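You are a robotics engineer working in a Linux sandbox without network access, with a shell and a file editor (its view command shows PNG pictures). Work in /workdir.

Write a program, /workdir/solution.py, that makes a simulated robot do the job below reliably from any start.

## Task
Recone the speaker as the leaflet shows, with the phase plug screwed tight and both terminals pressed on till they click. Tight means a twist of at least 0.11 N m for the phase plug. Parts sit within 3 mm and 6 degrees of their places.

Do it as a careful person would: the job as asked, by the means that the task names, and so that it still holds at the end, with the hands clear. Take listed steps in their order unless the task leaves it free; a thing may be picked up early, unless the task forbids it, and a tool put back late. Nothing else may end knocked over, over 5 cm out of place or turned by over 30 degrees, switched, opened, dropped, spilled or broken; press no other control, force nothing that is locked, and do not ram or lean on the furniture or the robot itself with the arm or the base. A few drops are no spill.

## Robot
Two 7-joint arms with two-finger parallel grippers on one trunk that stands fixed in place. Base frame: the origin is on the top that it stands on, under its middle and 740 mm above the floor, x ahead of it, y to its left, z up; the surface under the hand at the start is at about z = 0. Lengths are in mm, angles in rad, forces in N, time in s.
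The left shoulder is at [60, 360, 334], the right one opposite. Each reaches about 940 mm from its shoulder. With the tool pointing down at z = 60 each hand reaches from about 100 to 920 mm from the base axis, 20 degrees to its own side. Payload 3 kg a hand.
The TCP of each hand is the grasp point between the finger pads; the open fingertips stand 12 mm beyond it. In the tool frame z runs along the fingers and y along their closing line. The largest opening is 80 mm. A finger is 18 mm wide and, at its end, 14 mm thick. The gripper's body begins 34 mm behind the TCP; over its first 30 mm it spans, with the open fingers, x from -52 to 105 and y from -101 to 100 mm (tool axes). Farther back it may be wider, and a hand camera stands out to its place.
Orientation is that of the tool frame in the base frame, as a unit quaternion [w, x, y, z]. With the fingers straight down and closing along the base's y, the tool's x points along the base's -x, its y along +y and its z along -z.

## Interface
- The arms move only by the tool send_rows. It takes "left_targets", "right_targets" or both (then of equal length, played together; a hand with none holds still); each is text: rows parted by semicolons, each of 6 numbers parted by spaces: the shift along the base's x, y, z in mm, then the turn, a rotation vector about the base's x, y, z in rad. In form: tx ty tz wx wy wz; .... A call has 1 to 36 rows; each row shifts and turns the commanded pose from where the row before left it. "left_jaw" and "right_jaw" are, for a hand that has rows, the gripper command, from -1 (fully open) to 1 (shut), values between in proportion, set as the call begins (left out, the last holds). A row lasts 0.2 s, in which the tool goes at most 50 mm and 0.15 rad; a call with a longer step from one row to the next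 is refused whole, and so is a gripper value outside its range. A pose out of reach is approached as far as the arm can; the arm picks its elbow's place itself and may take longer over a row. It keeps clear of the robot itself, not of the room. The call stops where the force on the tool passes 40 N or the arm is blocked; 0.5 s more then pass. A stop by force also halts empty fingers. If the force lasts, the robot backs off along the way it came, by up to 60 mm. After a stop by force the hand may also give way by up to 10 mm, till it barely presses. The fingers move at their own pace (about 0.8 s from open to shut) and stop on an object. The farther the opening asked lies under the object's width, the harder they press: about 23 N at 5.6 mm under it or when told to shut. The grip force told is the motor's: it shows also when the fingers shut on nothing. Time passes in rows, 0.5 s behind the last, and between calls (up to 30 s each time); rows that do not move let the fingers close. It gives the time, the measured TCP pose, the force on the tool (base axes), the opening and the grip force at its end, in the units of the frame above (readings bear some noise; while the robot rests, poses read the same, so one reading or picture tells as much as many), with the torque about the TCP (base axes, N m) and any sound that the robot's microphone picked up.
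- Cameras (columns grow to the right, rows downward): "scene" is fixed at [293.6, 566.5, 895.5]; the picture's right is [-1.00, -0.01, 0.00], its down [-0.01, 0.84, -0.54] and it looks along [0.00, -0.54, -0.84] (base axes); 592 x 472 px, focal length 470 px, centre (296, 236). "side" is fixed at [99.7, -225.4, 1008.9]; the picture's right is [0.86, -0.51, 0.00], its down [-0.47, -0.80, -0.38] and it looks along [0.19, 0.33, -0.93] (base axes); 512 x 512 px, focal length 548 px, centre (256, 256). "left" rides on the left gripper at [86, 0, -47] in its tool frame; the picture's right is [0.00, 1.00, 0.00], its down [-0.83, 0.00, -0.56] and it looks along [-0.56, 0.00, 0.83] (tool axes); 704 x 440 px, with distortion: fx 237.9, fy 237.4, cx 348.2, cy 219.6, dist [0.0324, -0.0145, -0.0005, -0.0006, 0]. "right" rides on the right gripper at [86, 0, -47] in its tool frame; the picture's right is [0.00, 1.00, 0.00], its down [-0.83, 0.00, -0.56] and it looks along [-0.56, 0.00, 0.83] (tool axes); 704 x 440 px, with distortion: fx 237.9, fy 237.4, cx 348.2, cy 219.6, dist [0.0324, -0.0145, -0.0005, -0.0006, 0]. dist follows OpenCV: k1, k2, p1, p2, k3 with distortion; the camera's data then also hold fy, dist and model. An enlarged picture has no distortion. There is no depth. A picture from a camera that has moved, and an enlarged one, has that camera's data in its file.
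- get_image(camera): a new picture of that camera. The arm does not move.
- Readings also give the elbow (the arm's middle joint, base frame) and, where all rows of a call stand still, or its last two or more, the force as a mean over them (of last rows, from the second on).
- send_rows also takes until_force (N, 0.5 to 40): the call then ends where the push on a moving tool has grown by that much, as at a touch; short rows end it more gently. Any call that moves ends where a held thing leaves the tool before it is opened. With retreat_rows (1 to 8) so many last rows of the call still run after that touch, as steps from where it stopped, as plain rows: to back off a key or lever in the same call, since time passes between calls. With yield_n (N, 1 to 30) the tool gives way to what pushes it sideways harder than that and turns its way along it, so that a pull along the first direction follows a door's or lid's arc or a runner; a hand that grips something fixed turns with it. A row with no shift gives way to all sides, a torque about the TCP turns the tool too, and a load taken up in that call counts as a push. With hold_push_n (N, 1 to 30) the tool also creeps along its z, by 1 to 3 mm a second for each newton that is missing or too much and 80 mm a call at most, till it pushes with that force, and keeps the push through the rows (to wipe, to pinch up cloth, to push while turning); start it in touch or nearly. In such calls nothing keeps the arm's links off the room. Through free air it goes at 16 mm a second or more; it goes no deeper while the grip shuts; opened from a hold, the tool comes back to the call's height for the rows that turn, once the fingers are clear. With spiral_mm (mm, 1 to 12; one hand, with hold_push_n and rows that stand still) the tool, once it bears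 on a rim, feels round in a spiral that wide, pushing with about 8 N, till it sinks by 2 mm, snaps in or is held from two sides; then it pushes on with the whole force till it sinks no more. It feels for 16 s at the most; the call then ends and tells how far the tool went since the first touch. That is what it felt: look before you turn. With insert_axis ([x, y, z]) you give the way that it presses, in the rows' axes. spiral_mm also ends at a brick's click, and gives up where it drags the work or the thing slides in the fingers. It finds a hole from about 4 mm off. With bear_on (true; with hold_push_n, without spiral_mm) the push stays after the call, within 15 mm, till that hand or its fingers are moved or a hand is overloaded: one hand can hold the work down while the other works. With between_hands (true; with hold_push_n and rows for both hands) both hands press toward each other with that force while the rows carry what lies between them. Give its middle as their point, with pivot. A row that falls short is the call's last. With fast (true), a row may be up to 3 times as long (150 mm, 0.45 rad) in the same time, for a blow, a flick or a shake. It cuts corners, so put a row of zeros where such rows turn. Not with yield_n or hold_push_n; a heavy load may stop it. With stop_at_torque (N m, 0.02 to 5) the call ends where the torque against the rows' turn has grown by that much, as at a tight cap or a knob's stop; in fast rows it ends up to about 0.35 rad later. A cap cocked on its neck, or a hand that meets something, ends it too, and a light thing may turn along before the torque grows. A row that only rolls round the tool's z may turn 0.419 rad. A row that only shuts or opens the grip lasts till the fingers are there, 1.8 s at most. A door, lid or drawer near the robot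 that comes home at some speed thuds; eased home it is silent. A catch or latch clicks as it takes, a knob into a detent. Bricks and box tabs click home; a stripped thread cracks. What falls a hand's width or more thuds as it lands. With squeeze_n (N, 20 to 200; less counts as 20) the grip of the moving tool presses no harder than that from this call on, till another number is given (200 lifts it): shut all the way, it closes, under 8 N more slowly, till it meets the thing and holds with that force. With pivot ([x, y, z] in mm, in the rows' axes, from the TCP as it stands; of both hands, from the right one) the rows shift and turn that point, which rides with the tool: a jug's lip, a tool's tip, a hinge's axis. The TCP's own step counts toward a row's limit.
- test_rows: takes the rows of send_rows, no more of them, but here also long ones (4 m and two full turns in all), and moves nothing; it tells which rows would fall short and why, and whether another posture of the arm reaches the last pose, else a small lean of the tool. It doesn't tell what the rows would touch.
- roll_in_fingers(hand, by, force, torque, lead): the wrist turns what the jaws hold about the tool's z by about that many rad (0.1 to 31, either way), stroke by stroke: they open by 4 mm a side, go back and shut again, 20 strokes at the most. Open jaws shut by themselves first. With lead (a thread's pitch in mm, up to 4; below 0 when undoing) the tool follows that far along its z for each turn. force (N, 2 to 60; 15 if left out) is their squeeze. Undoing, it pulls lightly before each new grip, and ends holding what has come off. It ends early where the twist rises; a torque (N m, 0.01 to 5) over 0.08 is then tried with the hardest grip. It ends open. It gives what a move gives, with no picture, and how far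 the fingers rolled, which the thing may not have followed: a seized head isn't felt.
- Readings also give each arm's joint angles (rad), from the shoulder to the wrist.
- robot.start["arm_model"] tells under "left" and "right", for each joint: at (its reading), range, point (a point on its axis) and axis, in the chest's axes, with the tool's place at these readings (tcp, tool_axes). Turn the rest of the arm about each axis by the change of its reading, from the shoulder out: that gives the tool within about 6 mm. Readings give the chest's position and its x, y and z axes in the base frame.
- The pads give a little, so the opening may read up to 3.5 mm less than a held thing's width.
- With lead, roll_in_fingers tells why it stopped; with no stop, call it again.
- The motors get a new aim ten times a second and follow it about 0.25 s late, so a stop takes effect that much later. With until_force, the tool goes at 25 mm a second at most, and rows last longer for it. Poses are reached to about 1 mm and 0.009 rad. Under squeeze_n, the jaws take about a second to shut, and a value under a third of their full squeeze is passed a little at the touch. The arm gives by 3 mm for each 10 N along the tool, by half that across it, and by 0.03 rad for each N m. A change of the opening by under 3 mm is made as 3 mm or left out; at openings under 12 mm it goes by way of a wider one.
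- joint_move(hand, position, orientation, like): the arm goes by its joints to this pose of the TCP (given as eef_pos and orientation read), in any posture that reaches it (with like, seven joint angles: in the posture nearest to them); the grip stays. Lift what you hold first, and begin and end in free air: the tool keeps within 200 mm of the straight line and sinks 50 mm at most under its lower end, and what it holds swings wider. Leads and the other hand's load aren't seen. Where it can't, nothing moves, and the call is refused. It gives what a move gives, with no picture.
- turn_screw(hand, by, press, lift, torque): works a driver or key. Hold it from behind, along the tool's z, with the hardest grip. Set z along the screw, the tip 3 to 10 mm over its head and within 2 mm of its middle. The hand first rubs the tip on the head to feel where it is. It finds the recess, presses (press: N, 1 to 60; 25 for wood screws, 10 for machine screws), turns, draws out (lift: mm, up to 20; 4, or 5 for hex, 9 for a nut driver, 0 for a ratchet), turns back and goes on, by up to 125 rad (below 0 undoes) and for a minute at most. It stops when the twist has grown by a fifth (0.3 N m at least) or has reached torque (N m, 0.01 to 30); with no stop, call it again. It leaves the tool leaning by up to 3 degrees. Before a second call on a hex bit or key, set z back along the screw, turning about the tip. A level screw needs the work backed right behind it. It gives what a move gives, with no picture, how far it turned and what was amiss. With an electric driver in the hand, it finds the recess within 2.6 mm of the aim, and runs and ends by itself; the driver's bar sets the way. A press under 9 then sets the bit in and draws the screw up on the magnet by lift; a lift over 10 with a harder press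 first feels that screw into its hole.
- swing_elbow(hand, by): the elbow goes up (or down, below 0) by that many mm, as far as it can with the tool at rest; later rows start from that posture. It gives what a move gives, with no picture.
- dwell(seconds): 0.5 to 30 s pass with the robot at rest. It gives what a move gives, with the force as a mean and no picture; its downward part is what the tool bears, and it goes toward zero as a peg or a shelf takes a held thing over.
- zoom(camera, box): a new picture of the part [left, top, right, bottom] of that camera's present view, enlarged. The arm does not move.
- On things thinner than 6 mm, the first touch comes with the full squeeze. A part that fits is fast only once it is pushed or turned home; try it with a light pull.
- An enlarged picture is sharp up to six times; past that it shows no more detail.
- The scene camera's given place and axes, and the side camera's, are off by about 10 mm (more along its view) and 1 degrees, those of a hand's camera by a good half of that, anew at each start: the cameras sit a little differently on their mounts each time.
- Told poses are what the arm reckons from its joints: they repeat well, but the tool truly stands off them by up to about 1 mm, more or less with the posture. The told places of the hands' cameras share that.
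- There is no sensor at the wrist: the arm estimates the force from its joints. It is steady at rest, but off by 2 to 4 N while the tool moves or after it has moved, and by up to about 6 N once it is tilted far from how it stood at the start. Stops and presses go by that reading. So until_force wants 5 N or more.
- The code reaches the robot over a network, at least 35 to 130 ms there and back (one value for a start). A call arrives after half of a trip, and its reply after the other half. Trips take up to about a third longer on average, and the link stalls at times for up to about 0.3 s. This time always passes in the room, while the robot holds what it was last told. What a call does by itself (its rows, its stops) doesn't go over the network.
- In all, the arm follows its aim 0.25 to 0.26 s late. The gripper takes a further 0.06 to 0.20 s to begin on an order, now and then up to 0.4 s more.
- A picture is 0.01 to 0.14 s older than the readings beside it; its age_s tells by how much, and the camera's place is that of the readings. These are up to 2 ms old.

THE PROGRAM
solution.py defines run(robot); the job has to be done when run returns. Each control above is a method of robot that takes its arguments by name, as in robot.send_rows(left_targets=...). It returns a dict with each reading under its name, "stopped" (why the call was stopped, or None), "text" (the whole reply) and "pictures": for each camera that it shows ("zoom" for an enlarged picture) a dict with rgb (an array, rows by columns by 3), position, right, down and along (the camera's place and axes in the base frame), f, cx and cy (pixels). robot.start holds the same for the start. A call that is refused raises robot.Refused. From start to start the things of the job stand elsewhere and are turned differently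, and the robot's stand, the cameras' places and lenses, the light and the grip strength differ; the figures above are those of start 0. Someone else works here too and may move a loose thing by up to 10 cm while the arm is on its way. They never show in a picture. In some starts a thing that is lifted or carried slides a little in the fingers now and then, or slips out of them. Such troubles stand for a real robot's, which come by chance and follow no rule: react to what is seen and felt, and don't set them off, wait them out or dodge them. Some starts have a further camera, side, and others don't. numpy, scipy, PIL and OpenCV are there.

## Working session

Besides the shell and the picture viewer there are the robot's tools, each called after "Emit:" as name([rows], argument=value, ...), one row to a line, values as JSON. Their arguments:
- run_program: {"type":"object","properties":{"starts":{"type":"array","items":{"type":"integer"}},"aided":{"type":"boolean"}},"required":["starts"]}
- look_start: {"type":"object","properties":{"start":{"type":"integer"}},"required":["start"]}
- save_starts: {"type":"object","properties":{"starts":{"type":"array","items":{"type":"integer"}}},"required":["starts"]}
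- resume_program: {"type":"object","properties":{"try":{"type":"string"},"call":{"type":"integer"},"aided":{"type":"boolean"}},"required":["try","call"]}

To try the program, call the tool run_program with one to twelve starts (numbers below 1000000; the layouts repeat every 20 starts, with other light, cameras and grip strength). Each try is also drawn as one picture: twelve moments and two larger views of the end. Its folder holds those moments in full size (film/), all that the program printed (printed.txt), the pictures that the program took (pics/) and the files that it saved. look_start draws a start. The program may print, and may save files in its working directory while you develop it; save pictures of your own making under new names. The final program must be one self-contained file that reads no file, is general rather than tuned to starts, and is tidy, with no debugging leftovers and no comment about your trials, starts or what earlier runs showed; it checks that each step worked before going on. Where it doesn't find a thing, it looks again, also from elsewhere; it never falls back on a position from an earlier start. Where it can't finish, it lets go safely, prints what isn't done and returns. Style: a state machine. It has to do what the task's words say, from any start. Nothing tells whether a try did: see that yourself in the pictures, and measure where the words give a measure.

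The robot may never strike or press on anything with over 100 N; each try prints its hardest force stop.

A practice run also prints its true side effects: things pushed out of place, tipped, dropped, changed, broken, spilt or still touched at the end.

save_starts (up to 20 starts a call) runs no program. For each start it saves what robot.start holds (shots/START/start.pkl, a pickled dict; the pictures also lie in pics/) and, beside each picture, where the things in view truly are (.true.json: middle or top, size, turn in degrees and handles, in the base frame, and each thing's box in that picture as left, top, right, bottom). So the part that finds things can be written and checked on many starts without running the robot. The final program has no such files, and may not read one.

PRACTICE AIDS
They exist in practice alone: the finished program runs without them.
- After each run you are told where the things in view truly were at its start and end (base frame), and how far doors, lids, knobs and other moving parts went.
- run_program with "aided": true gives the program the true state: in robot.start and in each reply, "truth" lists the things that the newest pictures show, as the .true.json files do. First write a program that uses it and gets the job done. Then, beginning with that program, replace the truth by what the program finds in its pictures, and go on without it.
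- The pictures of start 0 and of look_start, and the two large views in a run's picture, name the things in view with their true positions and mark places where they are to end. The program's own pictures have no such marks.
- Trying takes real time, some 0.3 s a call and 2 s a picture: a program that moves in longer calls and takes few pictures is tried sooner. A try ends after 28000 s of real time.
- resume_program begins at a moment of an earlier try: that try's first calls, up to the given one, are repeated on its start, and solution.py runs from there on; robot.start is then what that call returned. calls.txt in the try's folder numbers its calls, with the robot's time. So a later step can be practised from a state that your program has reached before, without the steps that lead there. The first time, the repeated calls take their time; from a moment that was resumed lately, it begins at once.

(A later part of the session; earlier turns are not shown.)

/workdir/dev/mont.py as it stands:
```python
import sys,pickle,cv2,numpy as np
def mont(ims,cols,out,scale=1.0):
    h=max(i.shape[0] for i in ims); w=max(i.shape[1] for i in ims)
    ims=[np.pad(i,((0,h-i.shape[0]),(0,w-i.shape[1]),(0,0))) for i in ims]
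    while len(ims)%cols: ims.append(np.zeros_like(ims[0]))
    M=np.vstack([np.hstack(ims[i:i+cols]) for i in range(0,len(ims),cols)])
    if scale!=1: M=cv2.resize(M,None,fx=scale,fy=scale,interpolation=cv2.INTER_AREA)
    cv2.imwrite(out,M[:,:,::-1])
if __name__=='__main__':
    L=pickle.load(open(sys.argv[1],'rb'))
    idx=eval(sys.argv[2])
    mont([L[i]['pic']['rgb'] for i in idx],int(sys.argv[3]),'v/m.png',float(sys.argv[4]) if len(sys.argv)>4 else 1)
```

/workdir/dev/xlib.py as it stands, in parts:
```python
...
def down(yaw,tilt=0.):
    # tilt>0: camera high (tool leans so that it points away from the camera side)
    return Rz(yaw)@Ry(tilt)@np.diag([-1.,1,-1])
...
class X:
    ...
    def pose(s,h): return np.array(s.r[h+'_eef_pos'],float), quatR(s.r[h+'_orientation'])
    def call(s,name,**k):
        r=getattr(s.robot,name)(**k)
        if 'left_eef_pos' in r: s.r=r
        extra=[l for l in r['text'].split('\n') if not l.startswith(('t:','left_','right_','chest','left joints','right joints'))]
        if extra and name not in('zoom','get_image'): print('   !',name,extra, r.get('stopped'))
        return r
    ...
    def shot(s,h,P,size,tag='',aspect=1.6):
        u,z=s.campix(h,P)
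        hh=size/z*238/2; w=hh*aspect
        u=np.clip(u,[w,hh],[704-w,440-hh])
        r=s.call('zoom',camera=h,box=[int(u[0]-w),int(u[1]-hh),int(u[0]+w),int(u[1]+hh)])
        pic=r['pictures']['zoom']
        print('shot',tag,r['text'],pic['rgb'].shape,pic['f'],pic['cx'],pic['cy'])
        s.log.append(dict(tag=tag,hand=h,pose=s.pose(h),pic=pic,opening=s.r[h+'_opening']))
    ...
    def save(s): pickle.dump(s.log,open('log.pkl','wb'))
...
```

```bash
cd /workdir && cat > dev/p1.py <<'EOF'
class Y(X):
    def __init__(s,robot):
        X.__init__(s,robot); s.cmd={h:s.pose(h) for h in('left','right')}
    def go(s,h,p,R=None,step=40,rstep=.14,jaw=None,quiet=True,**k):
        p0,R0=s.cmd[h]; R=R0 if R is None else R; p=np.array(p,float)
        d=p-p0; w=Rot.from_matrix(R@R0.T).as_rotvec()
        n=max(1,int(math.ceil(max(np.linalg.norm(d)/step,np.linalg.norm(w)/rstep))))
        row=' '.join('%.5f'%x for x in np.r_[d,w]/n)
        while n>0:
            m=min(n,36); n-=m
            a={h+'_targets':';'.join([row]*m)}
            if jaw is not None: a[h+'_jaw']=1-jaw/40.
            r=s.call('send_rows',**a,**k)
            if r['stopped']: break
        p1,R1=s.pose(h)
        s.cmd[h]=(p,R) if not r['stopped'] and np.linalg.norm(p1-p)<4 else (p1,R if np.linalg.norm(Rot.from_matrix(R1@R.T).as_rotvec())<.02 else R1)
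        if not quiet or r['stopped'] or np.linalg.norm(p1-p)>1.5: print('go',h[0],p,'at',p1,'F',r[h+'_force'],'op',r[h+'_opening'],r[h+'_grasp_force'],'t',r['t'])
        return r
    def jaw(s,h,o,**k):
        r=s.call('send_rows',**{h+'_targets':';'.join(['0 0 0 0 0 0']*5),h+'_jaw':1-o/40.},**k)
        print('jaw',o,r[h+'_opening'],r[h+'_grasp_force'],r[h+'_force'])
    def sh(s,h,P,size,tag=''):
        import io,contextlib
        with contextlib.redirect_stdout(io.StringIO()): s.shot(h,P,size,tag)
        s.log[-1]['truth']=s.robot.last.get('truth') if hasattr(s.robot,'last') else None
    def tr(s,h,names):
        r=s.robot.get_image(camera=h)
        print('   truth',[(t['name'],t['centre'],t['yaw'],t['tilt'],t['foot_top_z']) for t in r['truth'] if any(n in t['name'] for n in names)])
EOF
cat > dev/e5.py <<'EOF'
def run(robot):
    x=Y(robot); D=math.radians; h='right'
    B=np.array([356.7,65,0]); Z=np.array([0,0,1.])
    x.go('left',[400,480,330],down(0))
    x.go(h,[400,-100,250],down(D(20)))
    def xy(p,z): return np.array([p[0],p[1],z])
    def put(name,P,zg,op,zhover,zend,yaw,rel,yaw2=None,off=(0,0)):
        R=down(D(yaw))
        x.go(h,xy(P,180),R,jaw=op); x.go(h,xy(P,zg+25)); x.go(h,xy(P,zg),step=10)
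        x.jaw(h,0); x.go(h,xy(P,180)); x.sh(h,x.pose(h)[0]-Z*15,110,name)
        Q=B+[off[0],off[1],0]
        x.go(h,xy(Q,180),down(D(yaw if yaw2 is None else yaw2))); x.go(h,xy(Q,zhover)); x.sh(h,xy(Q,zhover-25),130,name)
        x.go(h,xy(Q,zend),step=3,until_force=6,quiet=False); x.sh(h,xy(Q,60),130,name); x.tr(h,[name])
        x.jaw(h,rel); x.go(h,xy(Q,170)); x.tr(h,[name]); x.sh(h,xy(B,60),200,name)
    put('coil',[260,228],48,60,110,50,20,55)
    put('spider',[422,-112],22.5,65,105,45,20,60)
    put('cone',[367,328],34,75,125,60,40,70)
    x.save()
EOF
cat dev/xlib.py dev/p1.py dev/e5.py > solution.py
```

```text
(no output)
```

Emit:
run_program(starts=[2], aided=true)

```text
start 2: the program crashed; ended at 11 s after 8 calls; force stops 1, the hardest at 45 N; side effects: none; picture: runs/008_start2/film.png
truly, at the start (base frame, mm): voice coil middle [260.0, 228.0, 30.0], turned -90.0 degrees; yellow spider middle [422.0, -112.0, 11.0], turned -88.0 degrees; paper cone middle [367.0, 328.0, 20.0], turned -90.0 degrees; cork gasket middle [453.0, -227.0, 11.0], turned -88.0 degrees; cork gasket middle [399.0, -229.0, 11.0], turned -88.0 degrees; cork gasket middle [345.0, -230.0, 11.0], turned -88.0 degrees; cork gasket middle [291.0, -232.0, 11.0], turned -88.0 degrees; phase plug middle [253.0, 298.0, 36.0], turned -90.0 degrees; red terminal middle [281.0, -70.0, 13.0], turned -13.0 degrees; black terminal middle [202.0, -141.0, 8.0], turned -25.0 degrees; cream parts tray middle [363.0, -176.0, 7.0], turned -88.0 degrees; recone leaflet middle [605.0, 79.0, 133.0], turned -90.0 degrees; speaker basket middle [340.0, 65.0, 43.0], turned -90.0 degrees; green parts tray middle [345.0, 310.0, 9.0], turned -90.0 degrees
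truly, at the end (base frame, mm): voice coil middle [246.0, 270.0, 30.0], turned -93.0 degrees; yellow spider middle [422.0, -112.0, 11.0], turned -88.0 degrees; paper cone middle [367.0, 329.0, 20.0], turned -90.0 degrees; cork gasket middle [453.0, -227.0, 11.0], turned -88.0 degrees; cork gasket middle [399.0, -229.0, 11.0], turned -88.0 degrees; cork gasket middle [345.0, -230.0, 11.0], turned -88.0 degrees; cork gasket middle [291.0, -232.0, 11.0], turned -88.0 degrees; phase plug middle [253.0, 299.0, 36.0], turned -90.0 degrees; red terminal middle [281.0, -70.0, 13.0], turned -13.0 degrees; black terminal middle [202.0, -141.0, 8.0], turned -25.0 degrees; green parts tray middle [345.0, 311.0, 9.0], turned -90.0 degrees; speaker basket middle [340.0, 65.0, 43.0], turned -90.0 degrees; red grille cloth middle [436.0, 557.0, 21.0], its own corners [[453.0, 646.0, 1.0], [517.0, 550.0, 1.0], [337.0, 503.0, 1.0], [367.0, 551.0, 37.0]], 23% lying open; recone leaflet middle [605.0, 79.0, 133.0], turned -90.0 degrees
go r [260. 228.  48.] at [258.7 233.2  63.1] F [-6.0, 0.8, 28.8] op 60.4 1.2 t 8.7
   ! send_rows ['stops so far: 1, the hardest at 45 N', 'stopped in row 1 (right hand): the force on the tool passed its limit at 45 N (the readings are from after the stop); the commanded pose is now the measured one'] stopped in row 1 (right hand): the force on the tool passed its limit at 45 N (the readings are from after the stop); the commanded pose is now the measured one
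jaw 0 13.9 1.2 [-2.6, 4.2, 3.7]
   ! send_rows ['stops so far: 1, the hardest at 45 N'] None
go r [260. 228. 180.] at [255.8 235.6 185.9] F [-0.2, 1.1, -0.3] op 14.1 0.0 t 11.0
Traceback (most recent call last):
  File "solution.py", line 100, in run
    put('coil',[260,228],48,60,110,50,20,55)
    ~~~^^^^^^^^^^^^^^^^^^^^^^^^^^^^^^^^^^^^^
  File "solution.py", line 95, in put
    x.jaw(h,0); x.go(h,xy(P,180)); x.sh(h,x.pose(h)[0]-Z*15,110,name)
                                   ~~~~^^^^^^^^^^^^^^^^^^^^^^^^^^^^^^
  File "solution.py", line 82, in sh
    s.log[-1]['truth']=s.robot.last.get('truth') if hasattr(s.robot,'last') else None
                       ^^^^^^^^^^^^^^^^
AttributeError: 'function' object has no attribute 'get'
```

```bash
cd /workdir && python3 - <<'EOF'
s=open('dev/p1.py').read()
s=s.replace("        s.log[-1]['truth']=s.robot.last.get('truth') if hasattr(s.robot,'last') else None\n","")
s=s.replace("""        print('   truth',[(t['name'],t['centre'],t['yaw'],t['tilt'],t['foot_top_z']) for t in r['truth'] if any(n in t['name'] for n in names)])""",
"""        T=[t for t in r['truth'] if any(n in t['name'] for n in names)]
        print('   truth',s.r['t'],[(t['name'],t['centre'],t['yaw'],t['tilt'],t['foot_top_z']) for t in T]); return T""")
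open('dev/p1.py','w').write(s)
s=open('dev/e5.py').read()
s=s.replace("x.go(h,xy(P,180),R,jaw=op); x.go(h,xy(P,zg+25)); x.go(h,xy(P,zg),step=10)",
"x.tr(h,[name]); x.go(h,xy(P,180),R,jaw=op); P=x.tr(h,[name])[0]['centre']; x.go(h,xy(P,zg+50)); P=x.tr(h,[name])[0]['centre']; x.go(h,xy(P,zg+30)); x.go(h,xy(P,zg),step=10,until_force=8)")
open('dev/e5.py','w').write(s)
EOF
cat dev/xlib.py dev/p1.py dev/e5.py > solution.py
```

```text
(no output)
```

Emit:
run_program(starts=[6], aided=true)

```text
start 6: the program ran to its end; ended at 62 s after 62 calls; force stops 1, the hardest at 40 N; side effects: none; picture: runs/009_start6/film.png
truly, at the start (base frame, mm): voice coil middle [260.0, 228.0, 30.0], turned -90.0 degrees; yellow spider middle [405.0, -110.0, 11.0], turned -88.0 degrees; paper cone middle [367.0, 328.0, 20.0], turned -90.0 degrees; cork gasket middle [437.0, -225.0, 11.0], turned -88.0 degrees; cork gasket middle [383.0, -227.0, 11.0], turned -88.0 degrees; cork gasket middle [329.0, -229.0, 11.0], turned -88.0 degrees; cork gasket middle [275.0, -231.0, 11.0], turned -88.0 degrees; phase plug middle [253.0, 298.0, 36.0], turned -90.0 degrees; red terminal middle [157.0, -116.0, 8.0], turned -16.0 degrees; black terminal middle [134.0, -210.0, 8.0], turned -123.0 degrees; recone leaflet middle [602.0, 43.0, 133.0], turned -88.0 degrees; green parts tray middle [345.0, 310.0, 9.0], turned -90.0 degrees; cream parts tray middle [347.0, -174.0, 7.0], turned -88.0 degrees; red grille cloth middle [436.0, 557.0, 21.0], its own corners [[453.0, 646.0, 1.0], [517.0, 549.0, 1.0], [337.0, 503.0, 1.0], [368.0, 551.0, 37.0]], 23% lying open; speaker basket middle [340.0, 65.0, 43.0], turned -90.0 degrees
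truly, at the end (base frame, mm): voice coil middle [357.0, 65.0, 37.0], turned -86.0 degrees; yellow spider middle [405.0, -110.0, 11.0], turned -88.0 degrees; paper cone middle [357.0, 64.0, 71.0], turned -90.0 degrees; cork gasket middle [437.0, -225.0, 11.0], turned -88.0 degrees; cork gasket middle [383.0, -227.0, 11.0], turned -88.0 degrees; cork gasket middle [329.0, -229.0, 11.0], turned -88.0 degrees; cork gasket middle [275.0, -231.0, 11.0], turned -88.0 degrees; phase plug middle [253.0, 298.0, 36.0], turned -90.0 degrees; red terminal middle [157.0, -116.0, 8.0], turned -16.0 degrees; black terminal middle [134.0, -210.0, 8.0], turned -123.0 degrees; speaker basket middle [340.0, 65.0, 43.0], turned -90.0 degrees; recone leaflet middle [602.0, 43.0, 133.0], turned -88.0 degrees; cream parts tray middle [347.0, -174.0, 7.0], turned -88.0 degrees; green parts tray middle [345.0, 310.0, 9.0], turned -90.0 degrees; red grille cloth middle [436.0, 557.0, 21.0], its own corners [[453.0, 646.0, 1.0], [517.0, 549.0, 1.0], [337.0, 503.0, 1.0], [368.0, 551.0, 37.0]], 23% lying open
 ! send_rows ['stops so far: 1, the hardest at 40 N'] None
jaw 60 59.6 0.1 [-0.4, -0.5, 1.5]
   ! send_rows ['stops so far: 1, the hardest at 40 N'] None
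   truth 42.5 [('yellow spider', [405.0, -110.0, 11.0], -88.0, 0, [5.0, 17.0])]
   truth 42.5 [('paper cone', [367.0, 328.0, 20.0], -90.0, 0, [5.0, 34.0]), ('recone leaflet', [602.0, 43.0, 133.0], -88.0, 0, [0.0, 265.0])]
   ! send_rows ['stops so far: 1, the hardest at 40 N'] None
   truth 44.6 [('paper cone', [367.0, 328.0, 20.0], -90.0, 0, [5.0, 34.0]), ('recone leaflet', [602.0, 43.0, 133.0], -88.0, 0, [0.0, 265.0])]
   ! send_rows ['stops so far: 1, the hardest at 40 N'] None
   truth 45.9 [('paper cone', [367.0, 328.0, 20.0], -90.0, 0, [5.0, 34.0]), ('recone leaflet', [602.0, 43.0, 133.0], -88.0, 0, [0.0, 265.0])]
   ! send_rows ['stops so far: 1, the hardest at 40 N'] None
   ! send_rows ['stops so far: 1, the hardest at 40 N', "stopped in row 3 (right hand): the force on the tool changed by as much as was asked; the commanded pose now lies on the row's line, as far along as the tool got"] stopped in row 3 (right hand): the force on the tool changed by as much as was asked; the commanded pose now lies on the row's line, as far along as the tool got
go r [367. 328.  34.] at [366.8 328.7  37.2] F [-0.1, -0.4, 3.3] op 74.6 0.0 t 48.8
   ! send_rows ['stops so far: 1, the hardest at 40 N'] None
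jaw 0 47.6 38.1 [0.1, -0.5, 1.5]
   ! send_rows ['stops so far: 1, the hardest at 40 N'] None
   ! send_rows ['stops so far: 1, the hardest at 40 N'] None
   ! send_rows ['stops so far: 1, the hardest at 40 N'] None
   ! send_rows ['stops so far: 1, the hardest at 40 N', "stopped in row 14 (right hand): the force on the tool changed by as much as was asked; the commanded pose now lies on the row's line, as far along as the tool got"] stopped in row 14 (right hand): the force on the tool changed by as much as was asked; the commanded pose now lies on the row's line, as far along as the tool got
go r [356.7  65.   60. ] at [357.5  64.6  87.5] F [-0.4, -0.7, 2.0] op 47.6 38.4 t 58.6
   truth 58.6 [('paper cone', [357.0, 64.0, 71.0], -90.0, 0, [56.0, 86.0]), ('recone leaflet', [602.0, 43.0, 133.0], -88.0, 0, [0.0, 265.0])]
   ! send_rows ['stops so far: 1, the hardest at 40 N'] None
jaw 70 69.6 0.1 [-0.4, -0.8, 1.8]
   ! send_rows ['stops so far: 1, the hardest at 40 N'] None
   truth 61.8 [('paper cone', [357.0, 64.0, 71.0], -90.0, 0, [56.0, 86.0]), ('recone leaflet', [602.0, 43.0, 133.0], -88.0, 0, [0.0, 265.0])]
```

```bash
cd /workdir && grep -v "it.*None$\|N'\] None" runs/009_start6/printed.txt | cut -c1-200 | head -30; python3 dev/mont.py runs/009_start6/log.pkl "range(12)" 4 0.6
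```

```text
   truth 3.9 [('voice coil', [260.0, 228.0, 30.0], -90.0, 0, [5.0, 55.0])]
   truth 6.5 [('voice coil', [260.0, 228.0, 30.0], -90.0, 0, [5.0, 55.0])]
   truth 7.7 [('voice coil', [289.0, 234.0, 30.0], -87.0, 0, [5.0, 55.0])]
   ! send_rows ["stopped in row 3 (right hand): the force on the tool changed by as much as was asked; the commanded pose now lies on the row's line, as far along as the tool got"] stopped in row 3 (r
go r [289. 234.  48.] at [289.1 233.4  51.2] F [0.5, -0.7, 1.6] op 60.0 0.0 t 10.7
jaw 0 31.8 38.2 [0.7, -0.6, 1.6]
   ! send_rows ["stopped in row 20 (right hand): the force on the tool changed by as much as was asked; the commanded pose now lies on the row's line, as far along as the tool got"] stopped in row 20 
go r [356.7  65.   50. ] at [357.1  65.7  57.9] F [0.2, -1.4, 1.3] op 31.8 37.9 t 21.1
   truth 21.1 [('voice coil', [357.0, 65.0, 37.0], -86.0, 0, [12.0, 62.0])]
jaw 55 54.8 0.1 [0.5, -0.5, 0.4]
   truth 24.4 [('voice coil', [357.0, 65.0, 37.0], -86.0, 0, [12.0, 62.0])]
   truth 24.4 [('yellow spider', [405.0, -110.0, 11.0], -88.0, 0, [5.0, 17.0])]
   truth 26.3 [('yellow spider', [405.0, -110.0, 11.0], -88.0, 0, [5.0, 17.0])]
   truth 27.5 [('yellow spider', [405.0, -110.0, 11.0], -88.0, 0, [5.0, 17.0])]
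   ! send_rows ['stops so far: 1, the hardest at 40 N', 'stopped in row 1 (right hand): the force on the tool passed its limit at 40 N (the readings are from after the stop); the commanded pose is now
go r [ 405.  -110.    22.5] at [ 404.3 -110.4   50.8] F [-0.2, -0.2, 0.3] op 64.8 0.1 t 29.2
jaw 0 0.0 30.1 [-0.1, -0.5, 0.0]
   ! send_rows ['stops so far: 1, the hardest at 40 N', "stopped in row 12 (right hand): the force on the tool changed by as much as was asked; the commanded pose now lies on the row's line, as far al
go r [356.7  65.   45. ] at [357.1  64.6  74.4] F [-0.6, -0.4, 2.5] op 0.0 29.7 t 38.9
   truth 38.9 [('yellow spider', [405.0, -110.0, 11.0], -88.0, 0, [5.0, 17.0])]
jaw 60 59.6 0.1 [-0.4, -0.5, 1.5]
   truth 42.5 [('yellow spider', [405.0, -110.0, 11.0], -88.0, 0, [5.0, 17.0])]
   truth 42.5 [('paper cone', [367.0, 328.0, 20.0], -90.0, 0, [5.0, 34.0]), ('recone leaflet', [602.0, 43.0, 133.0], -88.0, 0, [0.0, 265.0])]
   truth 44.6 [('paper cone', [367.0, 328.0, 20.0], -90.0, 0, [5.0, 34.0]), ('recone leaflet', [602.0, 43.0, 133.0], -88.0, 0, [0.0, 265.0])]
   truth 45.9 [('paper cone', [367.0, 328.0, 20.0], -90.0, 0, [5.0, 34.0]), ('recone leaflet', [602.0, 43.0, 133.0], -88.0, 0, [0.0, 265.0])]
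   ! send_rows ['stops so far: 1, the hardest at 40 N', "stopped in row 3 (right hand): the force on the tool changed by as much as was asked; the commanded pose now lies on the row's line, as far alo
go r [367. 328.  34.] at [366.8 328.7  37.2] F [-0.1, -0.4, 3.3] op 74.6 0.0 t 48.8
jaw 0 47.6 38.1 [0.1, -0.5, 1.5]
   ! send_rows ['stops so far: 1, the hardest at 40 N', "stopped in row 14 (right hand): the force on the tool changed by as much as was asked; the commanded pose now lies on the row's line, as far al
go r [356.7  65.   60. ] at [357.5  64.6  87.5] F [-0.4, -0.7, 2.0] op 47.6 38.4 t 58.6
```

View /workdir/v/m.png

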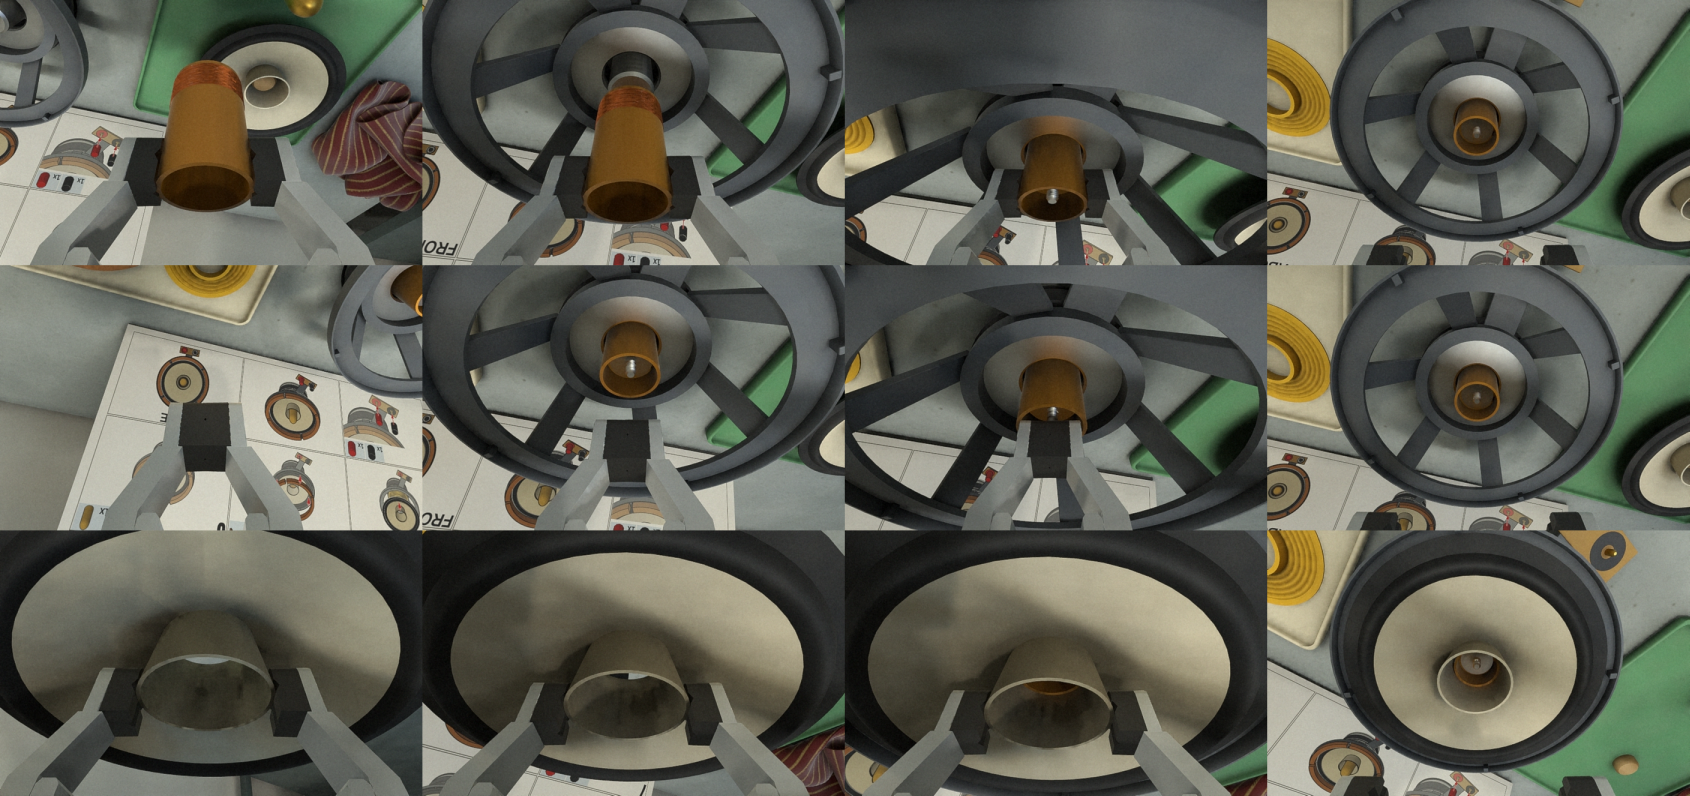

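```bash
cd /workdir && python3 - <<'EOF'
s=open('dev/xlib.py').read()
s=s.replace("'left joints','right joints'))]","'left joints','right joints','stops so far'))]").replace("print('   !',name,extra, r.get('stopped'))","print('   !',name,[e[:230].replace('the force on the tool changed by as much as was asked; the commanded pose now lies on the row\\'s line, as far along as the tool got','touch') for e in extra])")
open('dev/xlib.py','w').write(s)
s=open('dev/p1.py').read()
s=s.replace("if any(n in t['name'] for n in names)]","if any(n in t['name'].split() for n in names)]")
open('dev/p1.py','w').write(s)
EOF
cat > dev/e5.py <<'EOF'
def run(robot):
    x=Y(robot); D=math.radians; h='right'
    B=np.array([356.7,65,0]); Z=np.array([0,0,1.])
    x.go('left',[400,480,330],down(0))
    x.go(h,[400,-100,250],down(D(20)))
    def xy(p,z): return np.array([p[0],p[1],z])
    def put(name,P,zg,op,zhover,zend,yaw,rel,yaw2=None,off=(0,0),goff=(0,0),fixed=False):
        R=down(D(yaw))
        x.go(h,xy(P,180),R,jaw=op); x.go(h,xy(P,zg+50))
        T=x.tr(h,[name]) if not fixed else None
        if T: P=T[0]['centre']
        P=np.array(P[:2])+goff
        x.go(h,xy(P,zg+30)); x.go(h,xy(P,zg),step=10,until_force=8)
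        x.jaw(h,0); x.go(h,xy(P,180)); x.sh(h,x.pose(h)[0]-Z*15,110,name)
        Q=B+[off[0],off[1],0]
        x.go(h,xy(Q,180),down(D(yaw if yaw2 is None else yaw2))); x.go(h,xy(Q,zhover)); x.sh(h,xy(Q,zhover-25),130,name)
        x.go(h,xy(Q,zend),step=3,until_force=6,quiet=False); x.sh(h,xy(Q,zend),130,name)
        if rel is None: return
        x.jaw(h,rel); x.go(h,xy(Q,170)); x.tr(h,[name]); x.sh(h,xy(B,60),200,name)
    put('coil',[260,228],48,60,110,50,50,55)
    put('spider',[405,-110],22.5,65,105,45,90,60)
    put('cone',[367,328],38,65,125,60,40,65)
    put('gasket',[437+10,-225],23,30,115,90,92,20,90,off=(82.5,0),fixed=True)
    put('gasket',[383+10,-227],23,30,115,90,92,20,180,off=(0,82.5),fixed=True)
    put('gasket',[329+10,-229],23,30,115,90,92,20,0,off=(0,-82.5),fixed=True)
    put('gasket',[275+10,-231],23,30,115,90,-88,20,90,off=(-82.5,0),fixed=True)
    put('plug',[253,298],55,50,150,90,80,None)
    x.tr(h,['plug'])
    for i in range(3):
        r=x.call('roll_in_fingers',hand=h,by=25,force=20,torque=.15,lead=1.5); print(r['text'][-600:] if i==0 else '', x.pose(h)[0], r['t'])
        x.tr(h,['plug']); x.sh(h,xy(B,90),130)
        if 'twist' in r['text']: break
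    x.save()
EOF
cat dev/xlib.py dev/p1.py dev/e5.py > solution.py
```

```text
(no output)
```

Emit:
run_program(starts=[6], aided=true)

```text
start 6: the program ran to its end; ended at 165 s after 140 calls; force stops 1, the hardest at 49 N; side effects: none; picture: runs/010_start6/film.png
truly, at the start (base frame, mm): voice coil middle [260.0, 228.0, 30.0], turned -90.0 degrees; yellow spider middle [405.0, -110.0, 11.0], turned -88.0 degrees; paper cone middle [367.0, 328.0, 20.0], turned -90.0 degrees; cork gasket middle [437.0, -225.0, 11.0], turned -88.0 degrees; cork gasket middle [383.0, -227.0, 11.0], turned -88.0 degrees; cork gasket middle [329.0, -229.0, 11.0], turned -88.0 degrees; cork gasket middle [275.0, -231.0, 11.0], turned -88.0 degrees; phase plug middle [253.0, 298.0, 36.0], turned -90.0 degrees; red terminal middle [157.0, -116.0, 8.0], turned -16.0 degrees; black terminal middle [134.0, -210.0, 8.0], turned -123.0 degrees; recone leaflet middle [602.0, 43.0, 133.0], turned -88.0 degrees; green parts tray middle [345.0, 310.0, 9.0], turned -90.0 degrees; cream parts tray middle [347.0, -174.0, 7.0], turned -88.0 degrees; red grille cloth middle [436.0, 557.0, 21.0], its own corners [[453.0, 646.0, 1.0], [517.0, 549.0, 1.0], [337.0, 503.0, 1.0], [368.0, 551.0, 37.0]], 23% lying open; speaker basket middle [340.0, 65.0, 43.0], turned -90.0 degrees
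truly, at the end (base frame, mm): voice coil middle [355.0, 65.0, 25.0], turned -46.0 degrees; yellow spider middle [405.0, -109.0, 11.0], turned -88.0 degrees; paper cone middle [356.0, 65.0, 15.0], turned -90.0 degrees; cork gasket middle [437.0, -224.0, 11.0], turned -88.0 degrees; cork gasket middle [383.0, -226.0, 11.0], turned -88.0 degrees; cork gasket middle [329.0, -228.0, 11.0], turned -88.0 degrees; cork gasket middle [284.0, 62.0, 31.0], turned 92.0 degrees; phase plug middle [253.0, 298.0, 36.0], turned -90.0 degrees; red terminal middle [157.0, -116.0, 8.0], turned -16.0 degrees; black terminal middle [134.0, -210.0, 8.0], turned -123.0 degrees; speaker basket middle [395.0, -117.0, 59.0], turned -50.0 degrees; recone leaflet middle [602.0, 43.0, 133.0], turned -88.0 degrees; cream parts tray middle [347.0, -174.0, 7.0], turned -88.0 degrees; green parts tray middle [345.0, 310.0, 9.0], turned -90.0 degrees; red grille cloth middle [436.0, 557.0, 21.0], its own corners [[453.0, 646.0, 1.0], [517.0, 549.0, 1.0], [337.0, 503.0, 1.0], [368.0, 551.0, 37.0]], 23% lying open
.4, 0.3] op 49.6 0.0 t 145.5
   ! send_rows ['right hand out of reach, approached as far as the arm can: row 1 (row 1: the arm would meet the other arm; short by 31.0 mm and 0.0 rad)']
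go r [253. 298. 105.] at [258.2 240.4 177.1] F [-1.4, -0.3, 0.2] op 49.6 0.0 t 146.2
   truth 146.2 [('phase plug', [253.0, 298.0, 36.0], -90.0, 0, [5.0, 68.0])]
   ! send_rows ['right hand out of reach, approached as far as the arm can: row 1 (row 1: the arm would meet the other arm; short by 36.0 mm and 0.0 rad)']
go r [253. 298.  85.] at [258.2 240.4 177. ] F [-1.4, -0.3, 0.2] op 49.6 0.1 t 147.0
   ! send_rows ['right hand out of reach, approached as far as the arm can: row 1 (row 1: the arm would meet the other arm; short by 10.0 mm and 0.0 rad)']
go r [253. 298.  55.] at [258.2 240.4 177. ] F [-1.4, -0.3, 0.2] op 49.6 0.1 t 147.8
jaw 0 0.0 26.8 [-1.4, -0.3, 0.2]
   ! send_rows ['right hand out of reach, approached as far as the arm can: row 1 (row 1: the arm would meet the other arm; short by 29.0 mm and 0.0 rad)']
go r [253. 298. 180.] at [258.2 240.4 177. ] F [-1.4, -0.3, 0.2] op 0.0 26.8 t 150.7
go r [356.7  65.   90. ] at [356.6  64.9  89.8] F [0.7, -0.8, 2.2] op 0.0 27.0 t 157.9
   truth 157.9 [('phase plug', [253.0, 298.0, 36.0], -90.0, 0, [5.0, 68.0])]
   ! roll_in_fingers ['fingers rolled: 0.0', 'strokes: 0', 'stopped: the jaws are shut, and hold nothing']
094, -0.229]
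left_elbow: [-52.1, 364.2, 640.9]
right_eef_pos: [356.4, 64.9, 89.9]
right_orientation: [0.003, -0.644, 0.765, 0.0]
right_force: [0.8, -0.8, 2.2]
right_mean force: [0.77, -0.76, 2.21]
right_wrist_torque: [0.14, 0.21, -0.03]
right_opening: 0.0
right_grasp_force: 26.8
right_joint angles: [-1.487, -0.442, 2.498, 2.311, 0.534, 0.525, -0.813]
right_elbow: [92.9, -162.1, 592.0]
chest position: [-0.0, -0.0, 333.8]
chest axes: [[1.0, 0.0, 0.0], [0.0, 1.0, 0.0], [0.0, 0.0, 1.0]]
stops so far: 1, the hardest at 49 N
fingers rolled: 0.0
strokes: 0
stopped: the jaws are shut, and hold nothing [356.4  64.9  89.9] 160.1
   truth 160.1 [('phase plug', [253.0, 298.0, 36.0], -90.0, 0, [5.0, 68.0])]
   ! roll_in_fingers ['fingers rolled: 0.0', 'strokes: 0', 'stopped: the jaws are shut, and hold nothing']
 [356.4  64.9  89.9] 162.3
   truth 162.3 [('phase plug', [253.0, 298.0, 36.0], -90.0, 0, [5.0, 68.0])]
   ! roll_in_fingers ['fingers rolled: 0.0', 'strokes: 0', 'stopped: the jaws are shut, and hold nothing']
 [356.4  64.9  89.9] 164.5
   truth 164.5 [('phase plug', [253.0, 298.0, 36.0], -90.0, 0, [5.0, 68.0])]
```

```bash
cd /workdir && cut -c1-220 runs/010_start6/printed.txt | head -50; python3 dev/mont.py runs/010_start6/log.pkl "range(12)" 4 0.6
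```

```text
   truth 7.6 [('voice coil', [260.0, 228.0, 30.0], -90.0, 0, [5.0, 55.0])]
jaw 0 32.2 37.7 [0.2, 0.0, 1.5]
   ! send_rows ['stopped in row 20 (right hand): touch']
go r [356.7  65.   50. ] at [357.4  65.   55. ] F [-0.5, -0.6, 1.7] op 32.2 38.1 t 20.9
jaw 55 50.2 0.1 [-2.1, 1.3, 0.9]
go r [356.7  65.  170. ] at [354.9  63.7 162.4] F [-0.2, -0.8, -20.4] op 50.2 0.2 t 28.4
   truth 28.4 [('voice coil', [356.0, 63.0, 144.0], -89.0, 0, [119.0, 170.0])]
go r [ 405. -110.  180.] at [ 405.7 -109.7  181.5] F [-0.7, 1.3, -17.6] op 50.6 0.0 t 30.1
go r [ 405.  -110.    72.5] at [ 406.  -108.2   74.7] F [-0.7, -0.9, -18.1] op 50.6 0.0 t 31.3
   truth 31.3 [('yellow spider', [405.0, -110.0, 11.0], -88.0, 0, [5.0, 17.0])]
go r [ 405.  -110.    52.5] at [ 407.3 -107.5   71.3] F [-10.4, -7.9, 27.8] op 50.6 0.0 t 32.1
   ! send_rows ['stopped in row 1 (right hand): the force on the tool passed its limit at 49 N (the readings are from after the stop); the commanded pose is now the measured one']
go r [ 405.  -110.    22.5] at [ 407.4 -107.5   71.4] F [-5.7, -4.0, 0.1] op 50.6 0.2 t 33.0
jaw 0 32.0 38.2 [0.8, -0.4, 2.2]
   ! send_rows ['stopped in row 20 (right hand): touch']
go r [356.7  65.   45. ] at [357.2  64.7  52. ] F [-0.4, 0.8, 1.7] op 32.0 38.5 t 44.0
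jaw 60 60.0 0.1 [-0.6, 0.5, 1.1]
go r [356.7  65.  170. ] at [355.2  65.1 169.4] F [0.6, -0.1, 0.0] op 60.0 0.0 t 47.1
   truth 47.1 [('yellow spider', [405.0, -110.0, 11.0], -88.0, 0, [5.0, 16.0])]
go r [367. 328. 180.] at [365.8 328.2 179. ] F [-0.5, -1.3, 0.7] op 65.0 0.1 t 49.2
   truth 50.3 [('paper cone', [367.0, 328.0, 20.0], -90.0, 0, [5.0, 34.0])]
jaw 0 47.8 37.8 [0.2, -0.2, 0.8]
go r [367. 328. 180.] at [366.4 327.7 178.6] F [0.2, 0.1, -0.6] op 47.8 38.4 t 56.2
   ! send_rows ['stopped in row 22 (right hand): touch']
go r [356.7  65.   60. ] at [355.9  65.7  61.2] F [0.2, 1.0, 1.0] op 47.8 38.4 t 64.4
jaw 65 64.8 0.1 [0.9, -0.7, 0.6]
   truth 67.6 [('paper cone', [356.0, 65.0, 15.0], -90.0, 0, [0.0, 29.0])]
go r [ 447. -225.   53.] at [ 448.1 -225.6   54.6] F [0.0, -1.8, 9.3] op 29.8 0.0 t 71.8
   ! send_rows ['stopped in row 1 (right hand): touch']
go r [ 447. -225.   23.] at [ 449.2 -225.7   55.7] F [1.3, -1.1, 6.1] op 29.8 0.0 t 72.8
jaw 0 0.0 29.9 [0.4, -3.5, 9.2]
go r [ 447. -225.  180.] at [ 444.5 -224.3  177.8] F [-0.1, 0.3, -1.2] op 0.0 29.4 t 76.2
go r [439.2  65.  180. ] at [436.7  65.8 177.2] F [0.0, -0.7, -0.6] op 0.0 29.4 t 78.4
go r [439.2  65.  115. ] at [436.9  65.3 113.3] F [-0.4, 0.6, 1.0] op 0.0 29.2 t 79.3
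go r [439.2  65.   90. ] at [437.   65.4  87.5] F [0.4, 0.5, 1.8] op 0.0 29.7 t 81.8
jaw 20 20.0 0.0 [0.6, 0.5, 1.8]
go r [439.2  65.  170. ] at [436.6  65.3 168.2] F [-0.2, -0.1, -1.2] op 20.0 0.0 t 84.7
   truth 84.7 [('cork gasket', [437.0, -225.0, 11.0], -88.0, 0, [5.0, 17.0]), ('cork gasket', [383.0, -227.0, 11.0], -88.0, 0, [5.0, 17.0]), ('cork gasket', [329.0, -229.0, 11.0], -88.0, 0, [5.0, 17.0]), ('cork gasket', 
go r [ 393. -227.  180.] at [ 390.2 -226.3  177.2] F [-0.1, 0.7, 0.8] op 30.0 0.1 t 87.0
go r [ 393. -227.   53.] at [ 393.4 -227.4   56.2] F [-1.4, -4.3, 10.6] op 30.0 0.1 t 88.9
   ! send_rows ['stopped in row 1 (right hand): touch']
go r [ 393. -227.   23.] at [ 393.4 -227.7   55.8] F [-2.0, -1.9, 6.5] op 30.0 0.1 t 89.9
jaw 0 0.0 29.5 [-1.5, -3.6, 8.0]
go r [356.7 147.5 180. ] at [355.8 148.1 178.8] F [-0.8, -1.0, 1.1] op 0.0 29.1 t 96.1
go r [356.7 147.5  90. ] at [356.7 147.9  88.5] F [0.2, -1.0, 0.3] op 0.0 29.7 t 99.7
jaw 20 20.0 0.1 [0.1, -1.1, 0.2]
   truth 102.4 [('cork gasket', [437.0, -224.0, 11.0], -88.0, 0, [5.0, 17.0]), ('cork gasket', [383.0, -226.0, 11.0], -88.0, 0, [5.0, 17.0]), ('cork gasket', [329.0, -228.0, 11.0], -88.0, 0, [5.0, 17.0]), ('cork gasket',
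   ! send_rows ['stopped in row 1 (right hand): touch']
go r [ 339. -229.   23.] at [ 338.  -228.7   53.5] F [-2.7, -2.6, 9.1] op 30.0 0.1 t 108.5
jaw 0 0.0 29.5 [-4.5, -4.6, 10.7]
```

View /workdir/v/m.png

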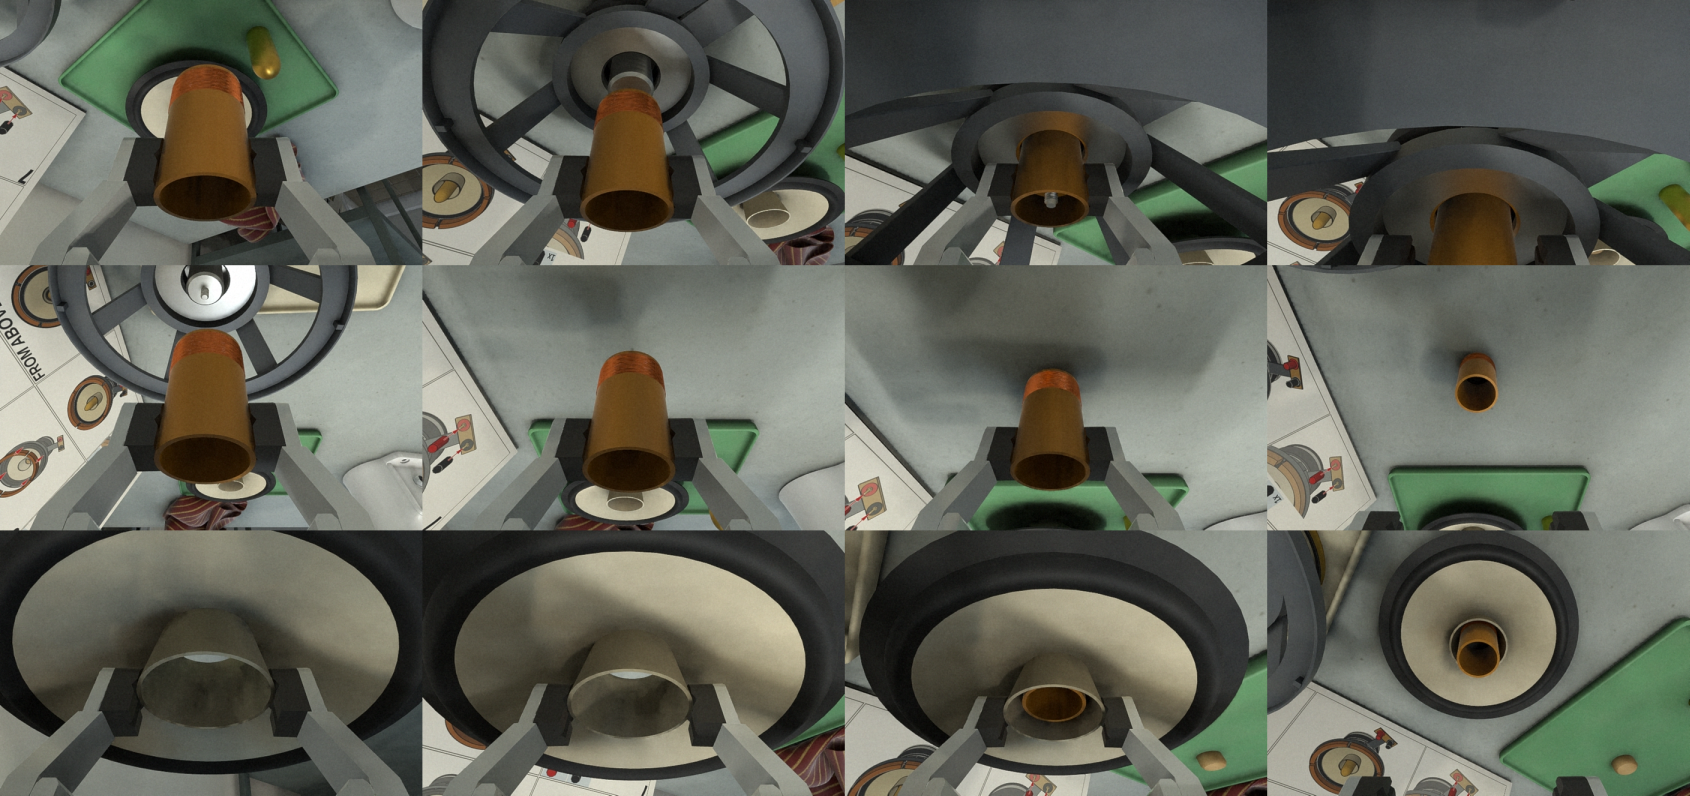

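```bash
cd /workdir && cat > dev/e5.py <<'EOF'
def run(robot):
    x=Y(robot); D=math.radians; h='right'
    B=np.array([356.7,65,0]); Z=np.array([0,0,1.])
    x.go('left',[330,600,330],down(D(30)))
    x.go(h,[400,-100,250],down(D(20)))
    def xy(p,z): return np.array([p[0],p[1],z])
    def put(name,P,zg,op,zhover,zend,yaw,rel,yaw2=None,off=(0,0),goff=(0,0),fixed=False):
        R=down(D(yaw))
        x.go(h,xy(P,180),R,jaw=op); x.go(h,xy(P,zg+50))
        T=x.tr(h,[name]) if not fixed else None
        if T: P=T[0]['centre']
        P=np.array(P[:2])+goff
        x.go(h,xy(P,zg+30)); x.go(h,xy(P,zg),step=10,until_force=8)
        x.jaw(h,0); x.go(h,xy(P,180)); x.sh(h,x.pose(h)[0]-Z*15,110,name)
        Q=B+[off[0],off[1],0]
        x.go(h,xy(Q,180),down(D(yaw if yaw2 is None else yaw2))); x.go(h,xy(Q,zhover)); x.sh(h,xy(Q,zhover-25),130,name)
        x.go(h,xy(Q,zend),step=3,until_force=6,quiet=False); x.sh(h,xy(Q,zend),130,name)
        if rel is None: return
        x.jaw(h,rel); x.go(h,xy(Q,170)); 
        if not fixed: x.tr(h,[name])
        x.sh(h,xy(B,60),200,name)
    put('coil',[260,228],52,60,110,50,50,42)
    put('spider',[405,-110],22.5,65,105,45,90,52)
    put('cone',[367,328],38,65,125,60,40,60)
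    put('gasket',[437+10,-225],23,30,115,90,2,20,0,off=(82.5,0),fixed=True) if 0 else None
    put('gasket',[437+10,-225],23,30,115,90,92,20,90,off=(82.5,0),fixed=True)
    put('gasket',[383+10,-227],23,30,115,90,92,20,180,off=(0,82.5),fixed=True)
    x.go(h,[400,0,200],down(D(90)))
    put('plug',[253,298],55,50,150,90,70,None)
    x.tr(h,['plug','gasket'])
    for i in range(3):
        r=x.call('roll_in_fingers',hand=h,by=25,force=20,torque=.15,lead=1.5); print(x.pose(h)[0], r['t'])
        x.tr(h,['plug']); x.sh(h,xy(B,90),130)
        if 'twist' in r['text']: break
    x.save()
EOF
cat dev/xlib.py dev/p1.py dev/e5.py > solution.py
```

```text
(no output)
```

Emit:
run_program(starts=[6], aided=true)

```text
start 6: the program ran to its end; ended at 122 s after 107 calls; force stops 0; side effects: none; picture: runs/011_start6/film.png
truly, at the start (base frame, mm): voice coil middle [260.0, 228.0, 30.0], turned -90.0 degrees; yellow spider middle [405.0, -110.0, 11.0], turned -88.0 degrees; paper cone middle [367.0, 328.0, 20.0], turned -90.0 degrees; cork gasket middle [437.0, -225.0, 11.0], turned -88.0 degrees; cork gasket middle [383.0, -227.0, 11.0], turned -88.0 degrees; cork gasket middle [329.0, -229.0, 11.0], turned -88.0 degrees; cork gasket middle [275.0, -231.0, 11.0], turned -88.0 degrees; phase plug middle [253.0, 298.0, 36.0], turned -90.0 degrees; red terminal middle [157.0, -116.0, 8.0], turned -16.0 degrees; black terminal middle [134.0, -210.0, 8.0], turned -123.0 degrees; recone leaflet middle [602.0, 43.0, 133.0], turned -88.0 degrees; green parts tray middle [345.0, 310.0, 9.0], turned -90.0 degrees; cream parts tray middle [347.0, -174.0, 7.0], turned -88.0 degrees; red grille cloth middle [436.0, 557.0, 21.0], its own corners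 [[453.0, 646.0, 1.0], [517.0, 549.0, 1.0], [337.0, 503.0, 1.0], [368.0, 551.0, 37.0]], 23% lying open; speaker basket middle [340.0, 65.0, 43.0], turned -90.0 degrees
truly, at the end (base frame, mm): voice coil middle [357.0, 65.0, 37.0], turned -89.0 degrees; yellow spider middle [356.0, 64.0, 50.0], turned -90.0 degrees; paper cone middle [357.0, 65.0, 71.0], turned -91.0 degrees; cork gasket middle [429.0, 65.0, 88.0], turned -89.0 degrees; cork gasket middle [355.0, 138.0, 89.0], turned 1.0 degrees; cork gasket middle [329.0, -229.0, 11.0], turned -88.0 degrees; cork gasket middle [275.0, -231.0, 11.0], turned -88.0 degrees; phase plug middle [253.0, 298.0, 36.0], turned -90.0 degrees; red terminal middle [157.0, -116.0, 8.0], turned -16.0 degrees; black terminal middle [134.0, -210.0, 8.0], turned -123.0 degrees; speaker basket middle [341.0, 65.0, 43.0], turned -90.0 degrees; recone leaflet middle [602.0, 43.0, 133.0], turned -88.0 degrees; cream parts tray middle [347.0, -174.0, 7.0], turned -88.0 degrees; green parts tray middle [345.0, 310.0, 9.0], turned -90.0 degrees; red grille cloth middle [436.0, 557.0, 21.0], its own corners [[453.0, 646.0, 1.0], [517.0, 549.0, 1.0], [337.0, 503.0, 1.0], [368.0, 551.0, 37.0]], 23% lying open
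er cone', [357.0, 65.0, 71.0], -91.0, 0, [56.0, 86.0])]
   ! send_rows ['stopped in row 3 (right hand): touch']
go r [ 447. -225.   23.] at [ 446.6 -224.8   25. ] F [1.2, 0.0, 0.9] op 29.8 0.4 t 66.6
jaw 0 10.4 37.8 [0.8, -0.3, 0.2]
   ! send_rows ['stopped in row 7 (right hand): touch']
go r [439.2  65.   90. ] at [439.   64.9 101.2] F [-0.7, 0.2, 1.1] op 10.4 38.2 t 75.1
jaw 20 20.4 0.0 [-0.6, 0.1, 0.9]
jaw 0 10.6 38.5 [0.0, 0.2, 0.8]
   ! send_rows ['stopped in row 8 (right hand): touch']
go r [356.7 147.5  90. ] at [356.  147.2 100.1] F [-0.3, -0.6, 2.2] op 10.6 38.3 t 93.0
jaw 20 20.6 0.0 [-0.4, -1.1, 1.2]
   ! send_rows ["right hand out of reach, approached as far as the arm can: row 2 (row 2: the arm would meet the robot's body; short by 3.0 mm and 0.0 rad)"]
go r [253. 298. 105.] at [252.9 298.2 108.4] F [-0.4, -0.4, 1.2] op 49.6 0.0 t 103.6
   truth 103.6 [('phase plug', [253.0, 298.0, 36.0], -90.0, 0, [5.0, 68.0])]
   ! send_rows ["right hand out of reach, approached as far as the arm can: row 1 (row 1: the arm would meet the robot's body; short by 20.0 mm and 0.0 rad)"]
go r [253. 298.  85.] at [253.4 297.  108.4] F [-0.9, 0.7, 0.3] op 49.6 0.1 t 104.4
   ! send_rows ["right hand out of reach, approached as far as the arm can: row 1 (row 1: the arm would meet the robot's body; short by 9.0 mm and 0.0 rad)"]
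go r [253. 298.  55.] at [253.4 297.  108.4] F [-0.8, 0.7, 0.3] op 49.6 0.1 t 105.2
jaw 0 0.0 30.1 [-0.9, 0.8, 0.3]
go r [356.7  65.   90. ] at [356.9  65.2  89.6] F [-0.4, -0.1, 1.5] op 0.0 29.6 t 115.9
   truth 115.9 [('cork gasket', [429.0, 65.0, 88.0], -89.0, 0, [82.0, 94.0]), ('cork gasket', [355.0, 138.0, 89.0], 1.0, 7, [80.0, 98.0]), ('cork gasket', [329.0, -229.0, 11.0], -88.0, 0, [5.0, 17.0]), ('cork gasket', [275.0, -231.0, 11.0], -88.0, 0, [5.0, 17.0]), ('phase plug', [253.0, 298.0, 36.0], -90.0, 0, [5.0, 68.0])]
   ! roll_in_fingers ['fingers rolled: 0.0', 'strokes: 0', 'stopped: the jaws are shut, and hold nothing']
[357.   65.3  89.9] 118.0
   truth 118.0 [('phase plug', [253.0, 298.0, 36.0], -90.0, 0, [5.0, 68.0])]
   ! roll_in_fingers ['fingers rolled: 0.0', 'strokes: 0', 'stopped: the jaws are shut, and hold nothing']
[357.   65.3  89.9] 120.2
   truth 120.2 [('phase plug', [253.0, 298.0, 36.0], -90.0, 0, [5.0, 68.0])]
   ! roll_in_fingers ['fingers rolled: 0.0', 'strokes: 0', 'stopped: the jaws are shut, and hold nothing']
[357.   65.3  89.9] 122.4
   truth 122.4 [('phase plug', [253.0, 298.0, 36.0], -90.0, 0, [5.0, 68.0])]
```

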